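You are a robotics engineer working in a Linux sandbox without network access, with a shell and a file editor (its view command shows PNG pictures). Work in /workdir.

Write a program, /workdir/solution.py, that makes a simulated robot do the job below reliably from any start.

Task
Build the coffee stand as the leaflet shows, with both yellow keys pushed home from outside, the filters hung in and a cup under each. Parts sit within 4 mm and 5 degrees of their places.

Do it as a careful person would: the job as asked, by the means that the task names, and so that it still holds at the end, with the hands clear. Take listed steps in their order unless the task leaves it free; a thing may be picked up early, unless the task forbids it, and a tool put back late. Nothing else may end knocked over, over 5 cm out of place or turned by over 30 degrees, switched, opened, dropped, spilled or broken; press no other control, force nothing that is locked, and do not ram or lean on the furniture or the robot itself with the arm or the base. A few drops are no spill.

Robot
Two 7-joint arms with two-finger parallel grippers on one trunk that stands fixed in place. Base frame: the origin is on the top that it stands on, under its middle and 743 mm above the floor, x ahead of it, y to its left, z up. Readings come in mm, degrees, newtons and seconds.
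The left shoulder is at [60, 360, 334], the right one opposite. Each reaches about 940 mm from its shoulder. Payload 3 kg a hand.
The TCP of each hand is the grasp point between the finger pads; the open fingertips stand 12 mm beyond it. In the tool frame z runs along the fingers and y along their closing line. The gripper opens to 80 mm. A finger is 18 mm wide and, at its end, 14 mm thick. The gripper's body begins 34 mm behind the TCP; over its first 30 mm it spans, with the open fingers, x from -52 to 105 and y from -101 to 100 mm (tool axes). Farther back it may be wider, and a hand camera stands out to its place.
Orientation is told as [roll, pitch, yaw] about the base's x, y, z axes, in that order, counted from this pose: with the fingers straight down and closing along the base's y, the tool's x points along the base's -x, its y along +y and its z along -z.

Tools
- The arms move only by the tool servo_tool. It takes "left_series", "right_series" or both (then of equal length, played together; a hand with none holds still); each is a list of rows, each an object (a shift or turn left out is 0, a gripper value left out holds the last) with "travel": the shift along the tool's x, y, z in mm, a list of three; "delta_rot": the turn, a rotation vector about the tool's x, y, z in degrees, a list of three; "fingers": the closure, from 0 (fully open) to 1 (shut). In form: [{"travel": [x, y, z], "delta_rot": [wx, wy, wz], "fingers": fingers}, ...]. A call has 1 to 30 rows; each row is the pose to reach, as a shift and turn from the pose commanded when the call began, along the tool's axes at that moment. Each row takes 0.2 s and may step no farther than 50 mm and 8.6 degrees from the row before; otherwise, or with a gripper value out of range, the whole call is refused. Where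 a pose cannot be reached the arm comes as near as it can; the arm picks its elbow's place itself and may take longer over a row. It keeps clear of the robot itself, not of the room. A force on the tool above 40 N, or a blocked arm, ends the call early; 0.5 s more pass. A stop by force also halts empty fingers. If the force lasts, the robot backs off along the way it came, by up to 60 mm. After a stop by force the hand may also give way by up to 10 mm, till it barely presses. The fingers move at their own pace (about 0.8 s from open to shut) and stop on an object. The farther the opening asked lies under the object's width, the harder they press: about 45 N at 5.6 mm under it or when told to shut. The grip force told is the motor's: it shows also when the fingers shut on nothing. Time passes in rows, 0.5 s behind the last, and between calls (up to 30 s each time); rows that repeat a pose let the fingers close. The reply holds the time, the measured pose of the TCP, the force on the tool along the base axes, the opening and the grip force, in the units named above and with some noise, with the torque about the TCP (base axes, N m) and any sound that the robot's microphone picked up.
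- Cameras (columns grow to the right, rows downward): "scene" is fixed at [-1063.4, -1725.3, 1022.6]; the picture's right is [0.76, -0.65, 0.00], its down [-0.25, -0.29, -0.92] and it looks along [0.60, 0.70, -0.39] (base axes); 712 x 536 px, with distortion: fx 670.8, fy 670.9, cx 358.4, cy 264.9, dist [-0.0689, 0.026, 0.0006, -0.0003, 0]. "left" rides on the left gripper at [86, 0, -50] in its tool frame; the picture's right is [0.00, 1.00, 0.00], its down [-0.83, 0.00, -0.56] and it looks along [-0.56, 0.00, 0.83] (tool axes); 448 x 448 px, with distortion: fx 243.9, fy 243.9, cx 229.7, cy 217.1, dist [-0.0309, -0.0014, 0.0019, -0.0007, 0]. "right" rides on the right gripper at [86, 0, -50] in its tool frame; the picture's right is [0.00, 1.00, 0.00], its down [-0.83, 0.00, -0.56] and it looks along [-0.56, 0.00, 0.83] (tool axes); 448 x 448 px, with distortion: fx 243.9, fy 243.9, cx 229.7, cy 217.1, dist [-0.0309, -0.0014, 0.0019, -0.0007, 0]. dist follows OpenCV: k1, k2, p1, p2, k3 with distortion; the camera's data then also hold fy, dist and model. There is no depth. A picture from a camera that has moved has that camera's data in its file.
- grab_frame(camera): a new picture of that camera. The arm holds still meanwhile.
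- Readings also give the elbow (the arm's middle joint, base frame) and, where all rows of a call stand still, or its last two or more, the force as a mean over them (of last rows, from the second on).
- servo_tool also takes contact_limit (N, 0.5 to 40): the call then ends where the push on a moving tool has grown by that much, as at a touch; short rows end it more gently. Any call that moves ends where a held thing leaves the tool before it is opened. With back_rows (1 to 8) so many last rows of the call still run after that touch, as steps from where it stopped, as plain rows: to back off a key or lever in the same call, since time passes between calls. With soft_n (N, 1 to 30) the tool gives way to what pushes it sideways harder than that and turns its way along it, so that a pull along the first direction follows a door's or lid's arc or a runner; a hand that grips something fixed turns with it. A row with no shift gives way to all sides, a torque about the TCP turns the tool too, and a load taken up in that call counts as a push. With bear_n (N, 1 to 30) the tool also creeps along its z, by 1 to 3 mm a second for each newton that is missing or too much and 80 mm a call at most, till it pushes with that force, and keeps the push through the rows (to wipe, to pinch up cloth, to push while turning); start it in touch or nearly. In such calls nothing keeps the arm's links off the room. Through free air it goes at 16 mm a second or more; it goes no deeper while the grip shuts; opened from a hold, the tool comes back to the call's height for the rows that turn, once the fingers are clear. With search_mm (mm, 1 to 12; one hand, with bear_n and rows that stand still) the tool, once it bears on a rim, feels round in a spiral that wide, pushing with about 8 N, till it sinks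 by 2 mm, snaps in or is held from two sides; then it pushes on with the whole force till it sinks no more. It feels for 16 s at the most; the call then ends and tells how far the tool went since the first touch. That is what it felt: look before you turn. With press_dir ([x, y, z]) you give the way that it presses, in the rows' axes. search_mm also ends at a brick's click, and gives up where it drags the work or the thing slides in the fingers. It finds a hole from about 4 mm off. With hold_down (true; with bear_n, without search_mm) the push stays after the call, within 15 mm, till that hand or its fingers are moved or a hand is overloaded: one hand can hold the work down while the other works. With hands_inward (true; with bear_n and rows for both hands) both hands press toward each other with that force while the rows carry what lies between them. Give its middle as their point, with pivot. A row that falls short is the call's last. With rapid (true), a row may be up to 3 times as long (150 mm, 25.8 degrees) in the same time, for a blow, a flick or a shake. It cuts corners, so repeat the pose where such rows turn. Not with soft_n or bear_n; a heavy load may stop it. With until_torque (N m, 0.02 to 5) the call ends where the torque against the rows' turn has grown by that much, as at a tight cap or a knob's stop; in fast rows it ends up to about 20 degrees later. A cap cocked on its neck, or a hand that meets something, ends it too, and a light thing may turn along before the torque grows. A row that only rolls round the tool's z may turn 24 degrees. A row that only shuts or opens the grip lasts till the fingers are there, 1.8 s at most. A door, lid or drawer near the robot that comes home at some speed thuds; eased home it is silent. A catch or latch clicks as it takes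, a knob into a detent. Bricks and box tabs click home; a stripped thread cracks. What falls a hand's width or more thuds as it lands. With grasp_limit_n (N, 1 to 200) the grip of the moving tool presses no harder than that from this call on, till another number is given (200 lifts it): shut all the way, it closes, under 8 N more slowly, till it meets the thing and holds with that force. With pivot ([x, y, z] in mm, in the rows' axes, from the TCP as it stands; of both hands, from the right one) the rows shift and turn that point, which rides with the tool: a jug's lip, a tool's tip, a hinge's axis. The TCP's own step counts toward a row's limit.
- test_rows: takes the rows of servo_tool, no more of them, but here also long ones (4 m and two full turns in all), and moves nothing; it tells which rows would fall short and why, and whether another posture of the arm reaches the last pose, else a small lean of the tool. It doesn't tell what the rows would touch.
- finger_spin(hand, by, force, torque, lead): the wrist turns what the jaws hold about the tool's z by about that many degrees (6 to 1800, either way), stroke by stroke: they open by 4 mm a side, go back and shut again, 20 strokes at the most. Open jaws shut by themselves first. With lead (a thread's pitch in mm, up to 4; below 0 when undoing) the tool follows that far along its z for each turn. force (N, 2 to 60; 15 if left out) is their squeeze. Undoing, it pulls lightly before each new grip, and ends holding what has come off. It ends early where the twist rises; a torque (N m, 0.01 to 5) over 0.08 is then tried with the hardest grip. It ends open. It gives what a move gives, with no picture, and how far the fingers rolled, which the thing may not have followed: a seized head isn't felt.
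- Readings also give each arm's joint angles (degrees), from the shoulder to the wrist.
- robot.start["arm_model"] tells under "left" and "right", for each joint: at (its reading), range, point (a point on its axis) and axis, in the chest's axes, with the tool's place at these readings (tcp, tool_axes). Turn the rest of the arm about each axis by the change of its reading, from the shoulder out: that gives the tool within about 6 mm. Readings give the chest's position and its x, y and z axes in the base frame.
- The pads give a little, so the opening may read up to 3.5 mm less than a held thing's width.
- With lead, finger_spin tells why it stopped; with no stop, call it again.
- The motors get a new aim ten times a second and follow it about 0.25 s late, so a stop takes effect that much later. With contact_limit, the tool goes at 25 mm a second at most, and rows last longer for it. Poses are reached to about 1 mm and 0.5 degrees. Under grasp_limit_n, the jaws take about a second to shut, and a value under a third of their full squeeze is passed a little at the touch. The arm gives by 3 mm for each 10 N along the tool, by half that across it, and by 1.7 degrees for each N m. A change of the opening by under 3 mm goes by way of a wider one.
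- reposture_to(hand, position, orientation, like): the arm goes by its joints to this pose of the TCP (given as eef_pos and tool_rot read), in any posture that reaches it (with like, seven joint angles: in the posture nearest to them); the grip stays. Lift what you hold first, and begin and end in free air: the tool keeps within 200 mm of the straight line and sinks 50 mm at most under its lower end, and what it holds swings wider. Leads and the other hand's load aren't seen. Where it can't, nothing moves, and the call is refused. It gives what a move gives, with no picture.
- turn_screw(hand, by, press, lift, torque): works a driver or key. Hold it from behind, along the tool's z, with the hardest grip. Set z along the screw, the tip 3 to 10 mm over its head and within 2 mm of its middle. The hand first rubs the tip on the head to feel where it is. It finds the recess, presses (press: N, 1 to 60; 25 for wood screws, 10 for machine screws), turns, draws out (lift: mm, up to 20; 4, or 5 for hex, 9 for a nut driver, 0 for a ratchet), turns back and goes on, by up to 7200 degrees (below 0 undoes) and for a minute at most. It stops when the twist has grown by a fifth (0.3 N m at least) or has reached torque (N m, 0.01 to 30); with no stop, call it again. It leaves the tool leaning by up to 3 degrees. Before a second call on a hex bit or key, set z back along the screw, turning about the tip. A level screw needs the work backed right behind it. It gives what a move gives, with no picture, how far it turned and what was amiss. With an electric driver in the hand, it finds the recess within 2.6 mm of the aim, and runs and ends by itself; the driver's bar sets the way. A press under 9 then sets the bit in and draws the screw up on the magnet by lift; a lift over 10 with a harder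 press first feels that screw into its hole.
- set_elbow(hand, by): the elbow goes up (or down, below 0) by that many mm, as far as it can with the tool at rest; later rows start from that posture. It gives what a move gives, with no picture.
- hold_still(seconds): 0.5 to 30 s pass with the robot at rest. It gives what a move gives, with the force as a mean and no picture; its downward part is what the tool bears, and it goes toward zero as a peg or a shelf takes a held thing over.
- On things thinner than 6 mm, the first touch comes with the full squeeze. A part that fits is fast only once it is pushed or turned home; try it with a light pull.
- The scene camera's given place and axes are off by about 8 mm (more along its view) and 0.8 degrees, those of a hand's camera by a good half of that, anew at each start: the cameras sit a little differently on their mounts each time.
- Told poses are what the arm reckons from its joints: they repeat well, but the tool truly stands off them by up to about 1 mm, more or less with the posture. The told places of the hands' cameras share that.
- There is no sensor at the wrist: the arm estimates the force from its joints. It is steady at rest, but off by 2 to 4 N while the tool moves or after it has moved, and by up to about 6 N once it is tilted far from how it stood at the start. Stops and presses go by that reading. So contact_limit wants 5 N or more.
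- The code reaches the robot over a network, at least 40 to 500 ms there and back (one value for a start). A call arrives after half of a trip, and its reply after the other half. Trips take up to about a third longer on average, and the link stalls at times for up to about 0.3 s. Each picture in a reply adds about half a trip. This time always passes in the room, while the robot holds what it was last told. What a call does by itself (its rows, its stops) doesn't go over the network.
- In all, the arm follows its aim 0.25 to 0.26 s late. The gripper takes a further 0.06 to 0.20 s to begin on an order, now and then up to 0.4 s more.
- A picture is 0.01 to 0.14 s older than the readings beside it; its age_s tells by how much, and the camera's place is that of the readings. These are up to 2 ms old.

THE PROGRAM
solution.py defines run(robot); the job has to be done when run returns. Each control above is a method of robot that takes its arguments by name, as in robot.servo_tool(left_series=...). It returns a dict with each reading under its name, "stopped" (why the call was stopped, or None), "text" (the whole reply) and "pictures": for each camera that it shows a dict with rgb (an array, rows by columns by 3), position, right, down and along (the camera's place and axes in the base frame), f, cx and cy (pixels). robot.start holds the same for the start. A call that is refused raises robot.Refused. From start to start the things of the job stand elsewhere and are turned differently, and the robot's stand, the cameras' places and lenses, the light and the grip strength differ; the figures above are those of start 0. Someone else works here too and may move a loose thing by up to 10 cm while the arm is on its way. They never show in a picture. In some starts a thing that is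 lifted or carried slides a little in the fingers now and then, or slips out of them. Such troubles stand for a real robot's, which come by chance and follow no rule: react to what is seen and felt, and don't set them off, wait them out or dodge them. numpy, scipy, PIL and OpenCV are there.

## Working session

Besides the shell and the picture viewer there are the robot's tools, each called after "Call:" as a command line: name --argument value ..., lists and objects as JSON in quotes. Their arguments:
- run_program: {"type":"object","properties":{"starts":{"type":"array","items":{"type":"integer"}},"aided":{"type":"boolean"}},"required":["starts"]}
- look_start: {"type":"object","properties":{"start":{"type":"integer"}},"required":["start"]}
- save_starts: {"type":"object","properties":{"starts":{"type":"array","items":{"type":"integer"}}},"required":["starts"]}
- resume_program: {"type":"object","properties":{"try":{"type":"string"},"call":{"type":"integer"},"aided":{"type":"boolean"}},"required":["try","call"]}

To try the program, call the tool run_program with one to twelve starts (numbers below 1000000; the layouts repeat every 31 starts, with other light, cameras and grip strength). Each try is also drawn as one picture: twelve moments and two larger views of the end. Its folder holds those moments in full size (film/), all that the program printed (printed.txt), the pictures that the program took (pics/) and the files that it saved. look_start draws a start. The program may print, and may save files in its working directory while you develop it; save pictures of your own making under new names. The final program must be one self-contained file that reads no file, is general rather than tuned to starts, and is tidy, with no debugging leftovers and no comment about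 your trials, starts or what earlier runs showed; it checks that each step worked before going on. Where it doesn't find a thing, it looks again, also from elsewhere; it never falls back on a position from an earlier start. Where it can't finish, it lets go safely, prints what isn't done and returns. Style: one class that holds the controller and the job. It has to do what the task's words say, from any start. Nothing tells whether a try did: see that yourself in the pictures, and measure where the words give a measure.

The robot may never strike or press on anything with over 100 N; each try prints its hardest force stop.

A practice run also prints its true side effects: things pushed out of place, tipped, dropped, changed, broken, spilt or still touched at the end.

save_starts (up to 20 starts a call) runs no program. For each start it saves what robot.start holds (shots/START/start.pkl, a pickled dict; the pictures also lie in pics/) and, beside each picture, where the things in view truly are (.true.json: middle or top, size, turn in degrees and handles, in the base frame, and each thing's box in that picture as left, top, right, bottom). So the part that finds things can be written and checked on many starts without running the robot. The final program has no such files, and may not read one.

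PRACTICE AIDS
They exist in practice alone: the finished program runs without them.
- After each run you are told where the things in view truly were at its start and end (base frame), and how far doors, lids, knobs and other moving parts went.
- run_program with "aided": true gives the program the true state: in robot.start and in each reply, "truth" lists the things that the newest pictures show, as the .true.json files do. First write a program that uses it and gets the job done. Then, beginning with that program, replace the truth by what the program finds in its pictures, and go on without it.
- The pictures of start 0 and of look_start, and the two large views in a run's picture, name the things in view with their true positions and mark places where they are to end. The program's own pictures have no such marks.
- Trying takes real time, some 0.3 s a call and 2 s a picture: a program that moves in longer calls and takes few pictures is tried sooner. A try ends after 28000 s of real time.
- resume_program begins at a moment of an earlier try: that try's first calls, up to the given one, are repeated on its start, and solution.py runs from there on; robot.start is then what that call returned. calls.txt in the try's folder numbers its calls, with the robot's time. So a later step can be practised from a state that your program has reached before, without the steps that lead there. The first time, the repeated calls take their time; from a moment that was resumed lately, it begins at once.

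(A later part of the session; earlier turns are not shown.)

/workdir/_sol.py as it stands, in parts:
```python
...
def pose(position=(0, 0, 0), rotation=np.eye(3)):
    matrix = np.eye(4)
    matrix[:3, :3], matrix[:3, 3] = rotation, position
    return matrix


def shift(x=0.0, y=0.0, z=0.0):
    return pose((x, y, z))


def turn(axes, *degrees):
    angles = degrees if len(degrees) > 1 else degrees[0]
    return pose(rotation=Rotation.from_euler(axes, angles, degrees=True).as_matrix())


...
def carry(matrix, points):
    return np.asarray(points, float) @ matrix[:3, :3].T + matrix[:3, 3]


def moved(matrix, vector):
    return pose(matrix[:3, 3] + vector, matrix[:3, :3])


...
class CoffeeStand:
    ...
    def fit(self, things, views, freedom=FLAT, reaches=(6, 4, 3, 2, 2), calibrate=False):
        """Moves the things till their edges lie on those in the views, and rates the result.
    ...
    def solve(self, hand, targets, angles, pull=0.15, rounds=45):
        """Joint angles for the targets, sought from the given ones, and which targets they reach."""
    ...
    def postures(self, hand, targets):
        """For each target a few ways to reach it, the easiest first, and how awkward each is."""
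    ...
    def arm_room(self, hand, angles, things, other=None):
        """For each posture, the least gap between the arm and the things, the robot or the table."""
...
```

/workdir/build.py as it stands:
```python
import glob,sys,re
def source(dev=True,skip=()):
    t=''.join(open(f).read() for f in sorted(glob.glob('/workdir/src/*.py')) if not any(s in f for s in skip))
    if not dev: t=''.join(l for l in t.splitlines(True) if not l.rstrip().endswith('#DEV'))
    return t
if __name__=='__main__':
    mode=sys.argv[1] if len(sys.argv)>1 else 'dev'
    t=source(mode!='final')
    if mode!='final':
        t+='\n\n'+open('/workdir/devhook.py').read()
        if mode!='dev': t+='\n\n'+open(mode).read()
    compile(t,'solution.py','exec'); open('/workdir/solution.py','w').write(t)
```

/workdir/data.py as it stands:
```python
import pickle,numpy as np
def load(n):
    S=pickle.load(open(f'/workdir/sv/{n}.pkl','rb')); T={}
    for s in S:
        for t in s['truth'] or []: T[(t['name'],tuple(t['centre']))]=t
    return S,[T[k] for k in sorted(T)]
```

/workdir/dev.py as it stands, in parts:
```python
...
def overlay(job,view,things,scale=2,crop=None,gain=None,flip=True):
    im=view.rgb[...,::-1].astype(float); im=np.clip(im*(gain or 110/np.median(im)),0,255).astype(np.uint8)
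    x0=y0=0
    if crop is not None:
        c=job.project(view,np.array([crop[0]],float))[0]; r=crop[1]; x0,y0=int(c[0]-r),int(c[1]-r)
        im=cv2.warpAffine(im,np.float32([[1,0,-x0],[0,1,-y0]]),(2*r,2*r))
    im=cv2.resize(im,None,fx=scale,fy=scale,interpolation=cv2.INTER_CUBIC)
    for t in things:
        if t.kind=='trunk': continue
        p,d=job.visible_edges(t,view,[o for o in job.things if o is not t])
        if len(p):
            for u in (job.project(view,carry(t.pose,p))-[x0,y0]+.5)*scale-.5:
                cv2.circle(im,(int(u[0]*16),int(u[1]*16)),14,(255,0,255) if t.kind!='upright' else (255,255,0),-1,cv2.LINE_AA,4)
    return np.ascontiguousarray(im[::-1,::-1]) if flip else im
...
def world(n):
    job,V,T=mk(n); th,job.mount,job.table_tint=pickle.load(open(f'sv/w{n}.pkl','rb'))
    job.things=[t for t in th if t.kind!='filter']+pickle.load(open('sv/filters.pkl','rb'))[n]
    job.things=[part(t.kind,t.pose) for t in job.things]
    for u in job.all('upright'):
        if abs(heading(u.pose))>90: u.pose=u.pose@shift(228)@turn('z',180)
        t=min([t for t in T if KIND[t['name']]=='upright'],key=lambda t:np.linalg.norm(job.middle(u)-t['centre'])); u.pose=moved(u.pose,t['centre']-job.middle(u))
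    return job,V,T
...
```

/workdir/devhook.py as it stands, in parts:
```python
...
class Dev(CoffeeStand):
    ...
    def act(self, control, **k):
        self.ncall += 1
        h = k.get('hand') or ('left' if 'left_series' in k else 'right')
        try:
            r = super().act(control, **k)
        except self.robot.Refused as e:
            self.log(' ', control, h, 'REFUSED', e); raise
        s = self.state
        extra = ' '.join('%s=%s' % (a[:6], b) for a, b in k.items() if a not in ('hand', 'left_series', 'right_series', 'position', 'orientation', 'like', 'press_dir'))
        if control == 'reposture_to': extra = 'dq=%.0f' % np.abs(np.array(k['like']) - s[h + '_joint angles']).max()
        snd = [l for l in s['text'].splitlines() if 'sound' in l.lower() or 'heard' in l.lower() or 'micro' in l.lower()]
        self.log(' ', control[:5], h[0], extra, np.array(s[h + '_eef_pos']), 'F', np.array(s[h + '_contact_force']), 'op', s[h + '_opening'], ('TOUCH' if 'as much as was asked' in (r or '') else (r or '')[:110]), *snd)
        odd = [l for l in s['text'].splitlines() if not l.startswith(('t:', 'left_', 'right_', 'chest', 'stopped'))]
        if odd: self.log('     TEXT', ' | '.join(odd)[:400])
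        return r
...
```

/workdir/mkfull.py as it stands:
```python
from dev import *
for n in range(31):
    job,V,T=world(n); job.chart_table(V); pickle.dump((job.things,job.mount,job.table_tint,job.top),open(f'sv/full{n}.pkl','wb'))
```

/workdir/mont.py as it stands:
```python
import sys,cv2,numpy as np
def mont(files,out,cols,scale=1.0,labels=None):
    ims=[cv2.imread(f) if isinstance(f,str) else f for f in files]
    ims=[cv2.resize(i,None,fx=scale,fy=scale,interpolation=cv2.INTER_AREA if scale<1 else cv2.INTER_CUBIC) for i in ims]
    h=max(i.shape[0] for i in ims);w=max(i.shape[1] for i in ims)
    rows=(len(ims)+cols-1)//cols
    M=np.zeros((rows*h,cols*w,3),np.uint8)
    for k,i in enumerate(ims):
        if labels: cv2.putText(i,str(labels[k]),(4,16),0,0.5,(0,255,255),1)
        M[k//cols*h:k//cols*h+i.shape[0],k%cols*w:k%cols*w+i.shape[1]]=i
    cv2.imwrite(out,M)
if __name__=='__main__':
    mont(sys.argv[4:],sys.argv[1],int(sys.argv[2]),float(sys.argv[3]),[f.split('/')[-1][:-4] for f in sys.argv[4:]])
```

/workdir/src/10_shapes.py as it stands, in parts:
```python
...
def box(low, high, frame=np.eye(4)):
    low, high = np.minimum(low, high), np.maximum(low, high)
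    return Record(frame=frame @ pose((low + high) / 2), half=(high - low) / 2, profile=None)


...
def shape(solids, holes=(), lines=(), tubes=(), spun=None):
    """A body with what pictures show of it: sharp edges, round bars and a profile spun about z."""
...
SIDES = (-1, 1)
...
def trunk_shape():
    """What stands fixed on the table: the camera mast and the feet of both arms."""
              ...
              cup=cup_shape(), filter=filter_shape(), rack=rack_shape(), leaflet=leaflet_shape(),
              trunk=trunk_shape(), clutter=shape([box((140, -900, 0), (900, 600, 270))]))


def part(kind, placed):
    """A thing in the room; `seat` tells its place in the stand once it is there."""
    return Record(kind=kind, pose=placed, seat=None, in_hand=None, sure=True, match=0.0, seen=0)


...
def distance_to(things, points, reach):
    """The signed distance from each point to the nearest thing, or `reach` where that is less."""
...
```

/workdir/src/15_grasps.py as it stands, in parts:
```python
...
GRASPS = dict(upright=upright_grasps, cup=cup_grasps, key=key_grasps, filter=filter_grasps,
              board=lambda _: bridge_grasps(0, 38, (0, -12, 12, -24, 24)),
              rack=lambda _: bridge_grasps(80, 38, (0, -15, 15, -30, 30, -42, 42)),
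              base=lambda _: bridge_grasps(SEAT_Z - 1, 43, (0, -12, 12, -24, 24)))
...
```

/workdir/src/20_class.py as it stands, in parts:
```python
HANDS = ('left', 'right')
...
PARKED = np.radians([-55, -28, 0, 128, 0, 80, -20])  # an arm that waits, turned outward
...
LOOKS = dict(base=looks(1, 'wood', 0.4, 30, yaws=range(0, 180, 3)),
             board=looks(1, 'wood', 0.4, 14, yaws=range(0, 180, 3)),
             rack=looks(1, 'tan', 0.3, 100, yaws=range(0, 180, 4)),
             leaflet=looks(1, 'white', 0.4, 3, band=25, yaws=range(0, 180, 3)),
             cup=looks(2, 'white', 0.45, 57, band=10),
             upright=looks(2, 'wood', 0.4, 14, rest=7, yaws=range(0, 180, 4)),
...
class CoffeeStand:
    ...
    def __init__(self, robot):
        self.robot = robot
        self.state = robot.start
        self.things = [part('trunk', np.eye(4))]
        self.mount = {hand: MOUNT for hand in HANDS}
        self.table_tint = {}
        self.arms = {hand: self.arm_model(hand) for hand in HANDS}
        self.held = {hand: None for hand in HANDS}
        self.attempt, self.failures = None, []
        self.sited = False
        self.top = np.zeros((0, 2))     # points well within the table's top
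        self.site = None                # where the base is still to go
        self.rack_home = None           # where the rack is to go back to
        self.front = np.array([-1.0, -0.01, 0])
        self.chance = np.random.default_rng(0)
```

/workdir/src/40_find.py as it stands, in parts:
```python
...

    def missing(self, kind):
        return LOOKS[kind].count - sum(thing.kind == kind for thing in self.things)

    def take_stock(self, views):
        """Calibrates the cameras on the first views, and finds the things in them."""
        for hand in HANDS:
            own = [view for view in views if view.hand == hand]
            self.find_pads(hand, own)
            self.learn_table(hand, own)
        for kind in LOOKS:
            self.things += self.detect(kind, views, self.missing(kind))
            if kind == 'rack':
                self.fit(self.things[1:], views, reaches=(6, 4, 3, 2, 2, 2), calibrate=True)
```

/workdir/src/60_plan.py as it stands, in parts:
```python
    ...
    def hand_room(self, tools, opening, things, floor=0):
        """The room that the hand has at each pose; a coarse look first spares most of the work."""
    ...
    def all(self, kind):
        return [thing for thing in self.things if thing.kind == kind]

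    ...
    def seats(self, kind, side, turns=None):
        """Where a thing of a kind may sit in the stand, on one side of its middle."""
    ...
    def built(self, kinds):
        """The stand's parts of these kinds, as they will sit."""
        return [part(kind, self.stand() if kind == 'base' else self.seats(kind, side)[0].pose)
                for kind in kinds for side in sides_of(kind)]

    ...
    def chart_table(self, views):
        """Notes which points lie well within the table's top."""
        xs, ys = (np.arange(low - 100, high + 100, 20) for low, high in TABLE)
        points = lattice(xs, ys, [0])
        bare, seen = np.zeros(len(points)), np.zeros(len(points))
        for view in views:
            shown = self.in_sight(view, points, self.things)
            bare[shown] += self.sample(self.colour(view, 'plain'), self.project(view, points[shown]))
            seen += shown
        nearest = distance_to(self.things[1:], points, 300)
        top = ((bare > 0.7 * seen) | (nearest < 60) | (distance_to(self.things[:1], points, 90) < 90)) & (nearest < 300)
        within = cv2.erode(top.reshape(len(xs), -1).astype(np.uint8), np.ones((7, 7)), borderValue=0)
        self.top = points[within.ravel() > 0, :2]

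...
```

```bash
cd /workdir; sed -i "s/('t:', 'left_', 'right_', 'chest', 'stopped')/('t:', 'left', 'right', 'chest', 'stopped')/" devhook.py
grep -v 'look\|TEXT' runs/014_start2/log.txt | cut -c1-170 | head -12; echo; grep -v 'look\|TEXT' runs/013_start1/log.txt | cut -c1-200 | tail -n +68 | head -40
```

```text
[1 2s r2]   repos r dq=2 [ 292.3 -691.7  460. ] F [0.1 0.4 0.2] op 79.9 
[2 3s r3]   servo l  [552.3 -89.1 337. ] F [-2.1 -1.8  1.8] op 60.1 
[3 5s r5]   repos l dq=0 [ 464.7 -152.6  261.4] F [-0.6 -0.4  1.6] op 60.1 
[4 7s r7]   repos l dq=1 [ 357.4 -193.1  191. ] F [ 1.5 -1.9  0.5] op 60.1 
[5 9s r11]   repos l dq=2 [ 238.  -202.7  129.1] F [ 1.3 -0.7  0.9] op 60.1 
[6 9s r15] confirm base 0.72 216 [2.3 0.3]
[7 11s r17]   servo l  [ 240.  -202.7   80. ] F [ 1.5 -1.7  1.7] op 60.1 
[8 14s r19]   servo l contac=7 [ 240.1 -202.3   40.2] F [ 1.7 -1.8  1.9] op 60.1 
[9 15s r22]   servo l  [ 240.  -201.9   40.3] F [ 1.8 -2.5  1.2] op 41.9 
[10 17s r24]   servo l  [ 240.2 -202.1   43.5] F [ 0.1  0.3 -0.2] op 0.0 stopped in row 2 (left hand): the held thing left the tool; the commanded pose is now the measure
[11 18s r25]   hold_ r second=0.5 [ 292.1 -691.7  459.5] F [0.  1.1 0.9] op 79.9 
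[11 18s r25] [0.0, -0.08, 0.09]

[250 365s r126]   repos l dq=0 [265.3 140.7 431.7] F [ 0.5 -2.9 -0.8] op 62.0 
[252 366s r129]   repos r dq=2 [ 292.4 -691.3  459.6] F [ 0.1  0.9 -0.4] op 79.6 
[253 369s r132]   repos l dq=2 [331.7  -2.5 415.5] F [-0.5 -4.  -0.8] op 62.0 
[255 371s r138]   repos l dq=1 [490.6 364.  436.8] F [-0.3 -2.8 -0.2] op 62.0 
[256 373s r140]   repos l dq=2 [291.9 692.3 459.8] F [ 0.8 -1.7  0.6] op 62.0 
[257 376s r142]   repos r dq=2 [ 558.  -358.8  454.1] F [-1.3  0.   1.6] op 79.6 
[258 378s r145]   repos r dq=2 [402.1 108.4 406.3] F [-0.4 -0.5  0.5] op 79.6 
[259 378s r150] confirm key 0.83 96 [1.6 0.6]
[259 378s r153] MOVE filter right to 1 True [295.5  14.3 214. ] cost 1.7
[260 382s r156]   repos l dq=2 [292.2 692.1 459.7] F [ 0.6 -1.7  0.1] op 62.0 
[261 384s r159]   servo r  [402.  108.4 406.2] F [-0.2 -1.2  1.3] op 30.0 
[262 387s r162]   repos r dq=0 [402.1 108.7 545.4] F [ 0.4 -0.3  1.2] op 30.0 
[263 389s r165]   repos r dq=17 [ 621.5 -214.6  394.7] F [-0.1 -1.2  1.6] op 30.0 stopped (right hand): the arm was blocked (hand on something outside); the commanded pose is now the measured 
[263 389s r165] SETBACK the right arm was stopped on its way: stopped (right hand): the arm was blocked (hand on something outside); the commanded pose is now the measured one
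[263 389s r165] Traceback (most recent call last):
  File "solution.py", line 1749, in build
    if not self.advance():
           ~~~~~~~~~~~~^^
  File "solution.py", line 1732, in advance
    self.perform(min(filter(None, moves), key=lambda move: move.cost))
    ~~~~~~~~~~~~^^^^^^^^^^^^^^^^^^^^^^^^^^^^^^^^^^^^^^^^^^^^^^^^^^^^^^
  File "solution.py", line 1676, in perform
    self.take(move)
    ~~~~~~~~~^^^^^^
  File "solution.py", line 1559, in take
    self.go(hand, move.taking(), chosen.opening)
    ~~~~~~~^^^^^^^^^^^^^^^^^^^^^^^^^^^^^^^^^^^^^
  File "solution.py", line 1471, in go
    self.travel(hand, goal)
    ~~~~~~~~~~~^^^^^^^^^^^^
  File "solution.py", line 1464, in travel
    self.swing(hand, angles)
    ~~~~~~~~~~^^^^^^^^^^^^^^
  File "solution.py", line 1454, in swing
    raise Setback(f'the {hand} arm was stopped on its way: {stopped}')
RuntimeError: the right arm was stopped on its way: stopped (right hand): the arm was blocked (hand on something outside); the commanded pose is now the measured one

During handling of the above exception, another exception occurred:

Traceback (most recent call last):
```

View /workdir/runs/013_start1/film.png

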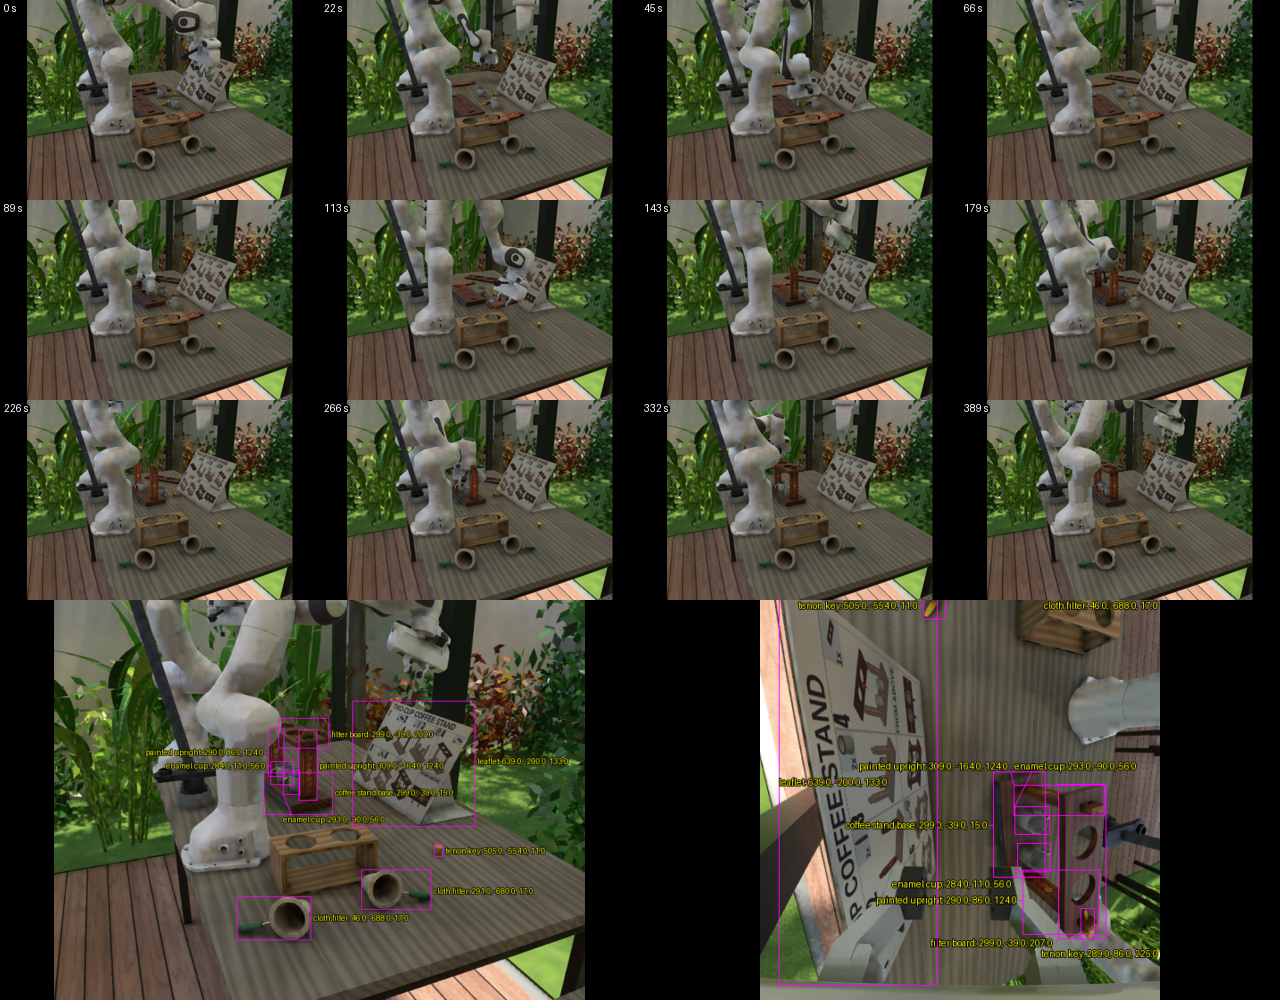

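```bash
cd /workdir; ls runs/013_start1/film runs/013_start1/pics | tail -30; tail -3 runs/013_start1/calls.txt; python3 - <<'E'
import cv2,numpy as np
ims=[cv2.imread(f'/workdir/shots/{n}/pics/000_scene.png') for n in (1,2,12,23)]
import glob
if any(i is None for i in ims): print(glob.glob('/workdir/shots/1/pics/*'))
else: cv2.imwrite('/workdir/v/m.png',np.vstack([np.hstack(ims[:2]),np.hstack(ims[2:])]))
E
```

```text
258_left.json
258_left.png
260_left.json
260_left.png
262_left.json
262_left.png
264_left.json
264_left.png
266_left.json
266_left.png
270_left.json
270_left.png
275_left.json
275_left.png
279_left.json
279_left.png
281_left.json
281_left.png
283_left.json
283_left.png
285_left.json
285_left.png
288_left.json
288_left.png
291_left.json
291_left.png
295_left.json
295_left.png
300_right.json
300_right.png
261 384.5 s servo_tool
262 386.6 s reposture_to
263 389.3 s reposture_to
```

View /workdir/v/m.png

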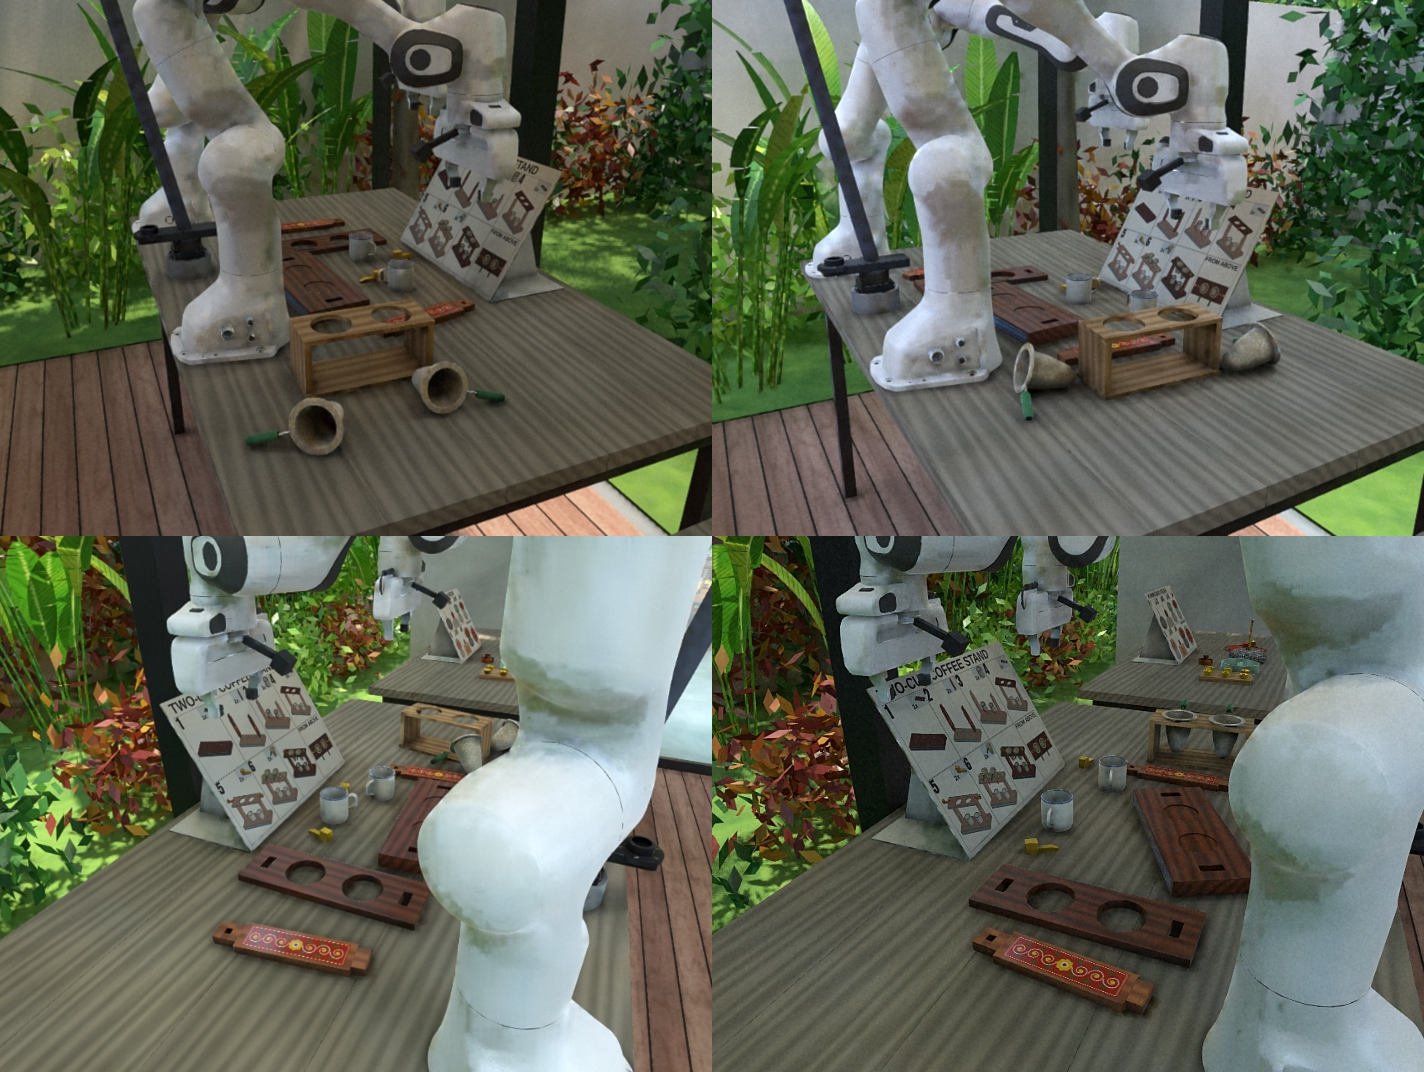

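```bash
cd /workdir; cat > t16.py <<'E'
from dev import *
import json
ims=[]
for n in (1,2,12,23):
    im=cv2.imread(f'shots/{n}/pics/000_scene.png'); c=json.load(open(f'shots/{n}/pics/000_scene.json'))
    L=[t for t in pickle.load(open(f'sv/full{n}.pkl','rb'))[0] if t.kind=='leaflet'][0].pose
    R=np.array([c['right'],c['down'],c['along']])
    for (x,y),col in zip(((235,-50),(235,50),(335,-50),(335,50)),((0,0,255),(0,255,0),(255,0,255),(255,255,0))):
        p=(carry(L,[(x,y,z) for z in range(0,600,20)])-c['position'])@R.T; u=p[:,:2]/p[:,2:]; r=(u**2).sum(1,keepdims=True); u=u*(1+c['dist'][0]*r+c['dist'][1]*r*r)*c['f']+[c['cx'],c['cy']]
        for a in u: cv2.circle(im,tuple(int(b) for b in a),2,col,-1)
    ims.append(im)
cv2.imwrite('v/m.png',np.vstack([np.hstack(ims[:2]),np.hstack(ims[2:])]))
E
python3 t16.py; tail -c 1500 runs/013_start1/pics/300_right.json | tr -d '\n ' | cut -c1-400
```

```text
{"position":[490.3,87.7,449.1],"right":[-0.3734,-0.8654,0.3343],"down":[-0.645,0.5011,0.5768],"along":[-0.6668,-0.0003,-0.7453],"f":243.9,"cx":229.7,"cy":217.1,"fy":243.9,"dist":[-0.0309,-0.0014,0.0019,-0.0007,0],"model":"radial","age_s":0.047}
```

View /workdir/v/m.png

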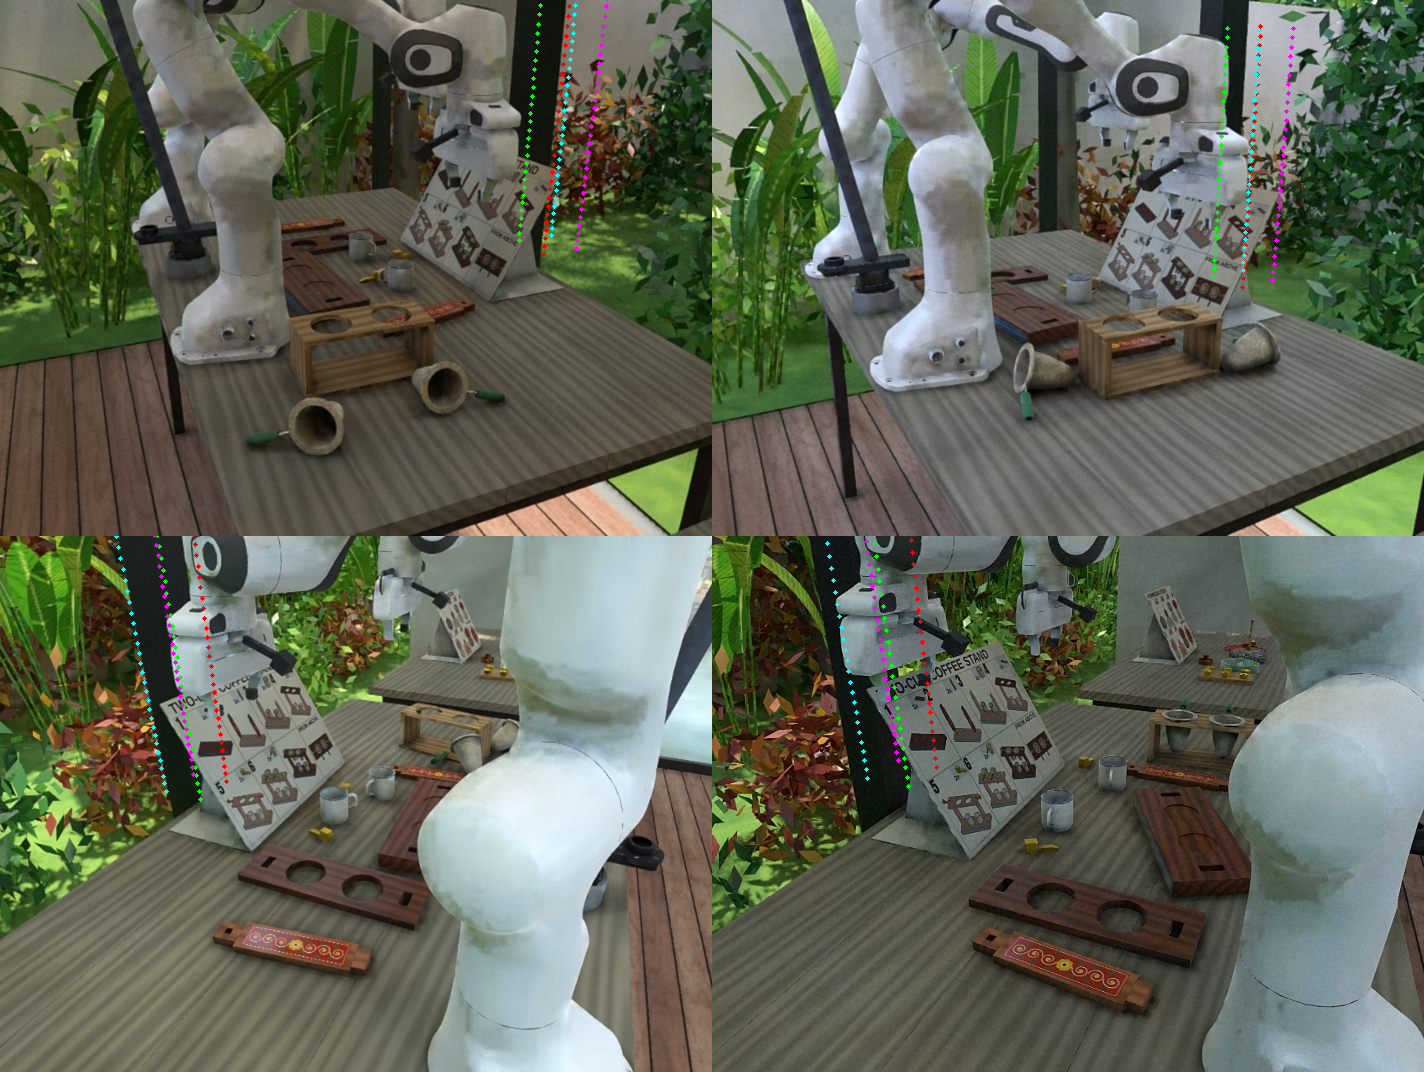

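```bash
cd /workdir
python3 - <<'E'
def sub(f,a,b,c=1):
    s=open(f).read(); assert a in s,(f,a); open(f,'w').write(s.replace(a,b) if c==0 else s.replace(a,b,c))
sub('src/10_shapes.py',"trunk=trunk_shape(), clutter=shape([box((140, -900, 0), (900, 600, 270))]))",
"""trunk=trunk_shape(),
              beyond=shape([box((765, -600, 0), (1000, 300, 1400))]),       # the post behind the table
              clutter=shape([box((140, -900, 0), (900, 600, 270))]))        # what may stand on it, unseen""")
sub('src/20_class.py',"self.things = [part('trunk', np.eye(4))]","self.things = [part('trunk', np.eye(4)), part('beyond', np.eye(4))]")
sub('src/40_find.py',"self.fit(self.things[1:], views,","self.fit(self.found(), views,")
sub('src/40_find.py',"    def missing(self, kind):","    def found(self):\n        return [thing for thing in self.things if thing.kind in LOOKS]\n\n    def missing(self, kind):")
sub('src/60_plan.py',"nearest = distance_to(self.things[1:], points, 300)","nearest = distance_to(self.found(), points, 300)")
sub('src/60_plan.py',"distance_to(self.things[:1], points, 90)","distance_to(self.all('trunk'), points, 90)")
sub('dev.py',"    job.things=[part(t.kind,t.pose) for t in job.things]\n","    job.things=[part(t.kind,t.pose) for t in job.things]+[part('beyond',np.eye(4))]\n")
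sub('dev.py',"if t.kind=='trunk': continue","if t.kind not in LOOKS: continue")
E
python3 mkfull.py
cat > t17.py <<'E'
from dev import *
job,V,T=world(1)
job.things=[t for t in job.things if t.kind in('trunk','beyond','base')]; base=job.all('base')[0]
def why(h,tools,things,op):
    P,C=job.postures(h,[tools[-1]]); low,high=job.arms[h].limits; out=[]
    if job.hand_room(tools,op,things).min()<.5: return 'hand'
    for q,c in zip(P[0],C[0]):
        if c==np.inf: break
        f,r=job.solve(h,np.array(tools),np.tile(q,(len(tools),1)),pull=0,rounds=12)
        lim=np.minimum(f-low,high-f).min(0); room=job.arm_room(h,f,things,PARKED).min()
        s='ik' if not r.all() else 'jump' if np.abs(f-q).max()>.9 else 'q%d'%(lim.argmin()+1) if lim.min()<.1 else 'room%d'%room if room<4 else 'OK%.1f/%d'%(c,room)
        if s[0]=='O': return s
        out.append(s)
    return out[0] if out else '-'
for x,y in ((300,-39),(320,0),(345,0),(370,0)):
    base.pose=shift(x,y)@turn('z',-90); oth=job.things+job.built(('upright','cup','board')); print(x,y)
    for side in SIDES:
        g=job.seats('key',side)[0]
        for h in HANDS:
            print('  ',side,h,[why(h,[moved(g.pose@k.pose,w) for w in g.way]+[g.pose@k.pose],oth,34) for k in GRASPS['key'](0) if k.seats])
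E
python3 t17.py; python3 -c "
from dev import *
job,V,T=world(1); print(np.degrees(job.arms['left'].limits)); print(job.arms['left'].points, job.arms['left'].axes)"
```

```text
300 -39
   -1 left ['OK0.8/24', 'OK0.1/24', 'OK0.6/12', 'OK0.1/12', 'OK1.2/38', 'OK0.1/38', 'OK0.6/4', 'OK0.2/4', 'OK0.8/38', 'OK0.3/38', 'ik', 'ik']
   -1 right ['-', '-', '-', '-', 'ik', 'ik', '-', '-', 'OK0.5/38', 'OK2.1/38', '-', '-']
   1 left ['ik', 'q4', '-', '-', 'OK0.3/38', 'q7', '-', '-', 'OK0.1/38', 'room-3', '-', '-']
   1 right ['-', 'OK0.1/38', 'OK0.9/38', 'OK0.1/38', '-', 'OK0.1/38', 'OK0.6/38', 'OK0.1/38', 'OK1.0/38', 'OK0.3/38', 'OK0.6/10', 'room3']
320 0
   -1 left ['OK1.3/38', 'OK0.1/38', 'OK0.8/38', 'OK0.1/38', 'OK1.3/38', 'OK0.1/38', 'OK0.7/38', 'OK0.2/38', 'OK0.9/38', 'OK0.3/38', 'OK0.8/36', 'OK0.3/36']
   -1 right ['ik', 'ik', '-', '-', 'OK0.5/38', 'q7', '-', '-', 'OK0.1/38', 'OK1.7/15', '-', '-']
   1 left ['ik', 'ik', '-', '-', 'OK0.5/38', 'q7', '-', '-', 'OK0.1/38', 'OK1.7/15', '-', '-']
   1 right ['OK1.3/38', 'OK0.1/38', 'OK0.8/38', 'OK0.1/38', 'OK1.3/38', 'OK0.1/38', 'OK0.7/38', 'OK0.2/32', 'OK0.9/38', 'OK0.3/38', 'room3', 'room-4']
345 0
   -1 left ['OK1.4/38', 'OK0.1/38', 'OK0.9/38', 'OK0.1/38', 'OK1.4/38', 'OK0.1/38', 'OK0.8/38', 'OK0.2/38', 'OK0.9/38', 'OK0.3/38', 'OK0.9/38', 'OK0.3/38']
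   -1 right ['q4', 'q4', '-', 'ik', 'OK0.3/38', 'q7', '-', '-', 'OK0.1/38', 'OK1.7/17', '-', '-']
   1 left ['q4', 'q4', '-', 'ik', 'OK0.3/38', 'q7', '-', '-', 'OK0.1/38', 'OK1.7/17', '-', '-']
   1 right ['OK1.4/38', 'OK0.1/38', 'OK0.9/38', 'OK0.1/38', 'OK1.4/38', 'OK0.1/38', 'OK0.8/38', 'OK0.2/38', 'OK0.9/38', 'OK0.3/38', 'OK0.9/18', 'OK0.3/10']
370 0
   -1 left ['OK1.5/38', 'OK0.1/38', 'OK1.0/38', 'OK0.1/38', 'OK1.5/38', 'OK0.1/38', 'OK0.9/38', 'OK0.2/38', 'OK1.0/38', 'OK0.2/38', 'OK1.1/38', 'OK0.3/38']
   -1 right ['OK0.6/38', 'OK1.6/38', 'q4', 'q4', 'OK0.2/38', '-', 'ik', 'ik', 'OK0.1/38', '-', 'ik', 'ik']
   1 left ['OK0.6/38', 'OK1.6/38', 'q4', 'q4', 'OK0.1/38', '-', 'ik', 'ik', 'OK0.1/38', '-', 'ik', 'ik']
   1 right ['OK1.5/38', 'OK0.1/38', 'OK1.0/38', 'OK0.1/38', 'OK1.5/38', 'OK0.1/38', 'OK0.9/38', 'OK0.2/38', 'OK1.0/38', 'OK0.2/38', 'OK1.1/34', 'OK0.3/27']
[[-164.  -99. -164.    6. -164.  -33. -209.]
 [ 164.   99.  164.  169.  164.  179.  119.]]
[[ 59.86 360.02 333.9 ]
 [ 59.86 360.02 333.9 ]
 [136.48 301.85 634.9 ]
 [195.6  250.08 609.9 ]
 [489.9   -5.   559.1 ]
 [489.9   -5.   559.1 ]
 [556.23 -62.98 452.1 ]] [[ 0.    0.   -1.  ]
 [ 0.6   0.8   0.  ]
 [-0.24  0.18 -0.95]
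 [ 0.65  0.76 -0.02]
 [-0.71  0.62  0.33]
 [ 0.66  0.75  0.  ]
 [-0.   -0.    1.  ]]
```

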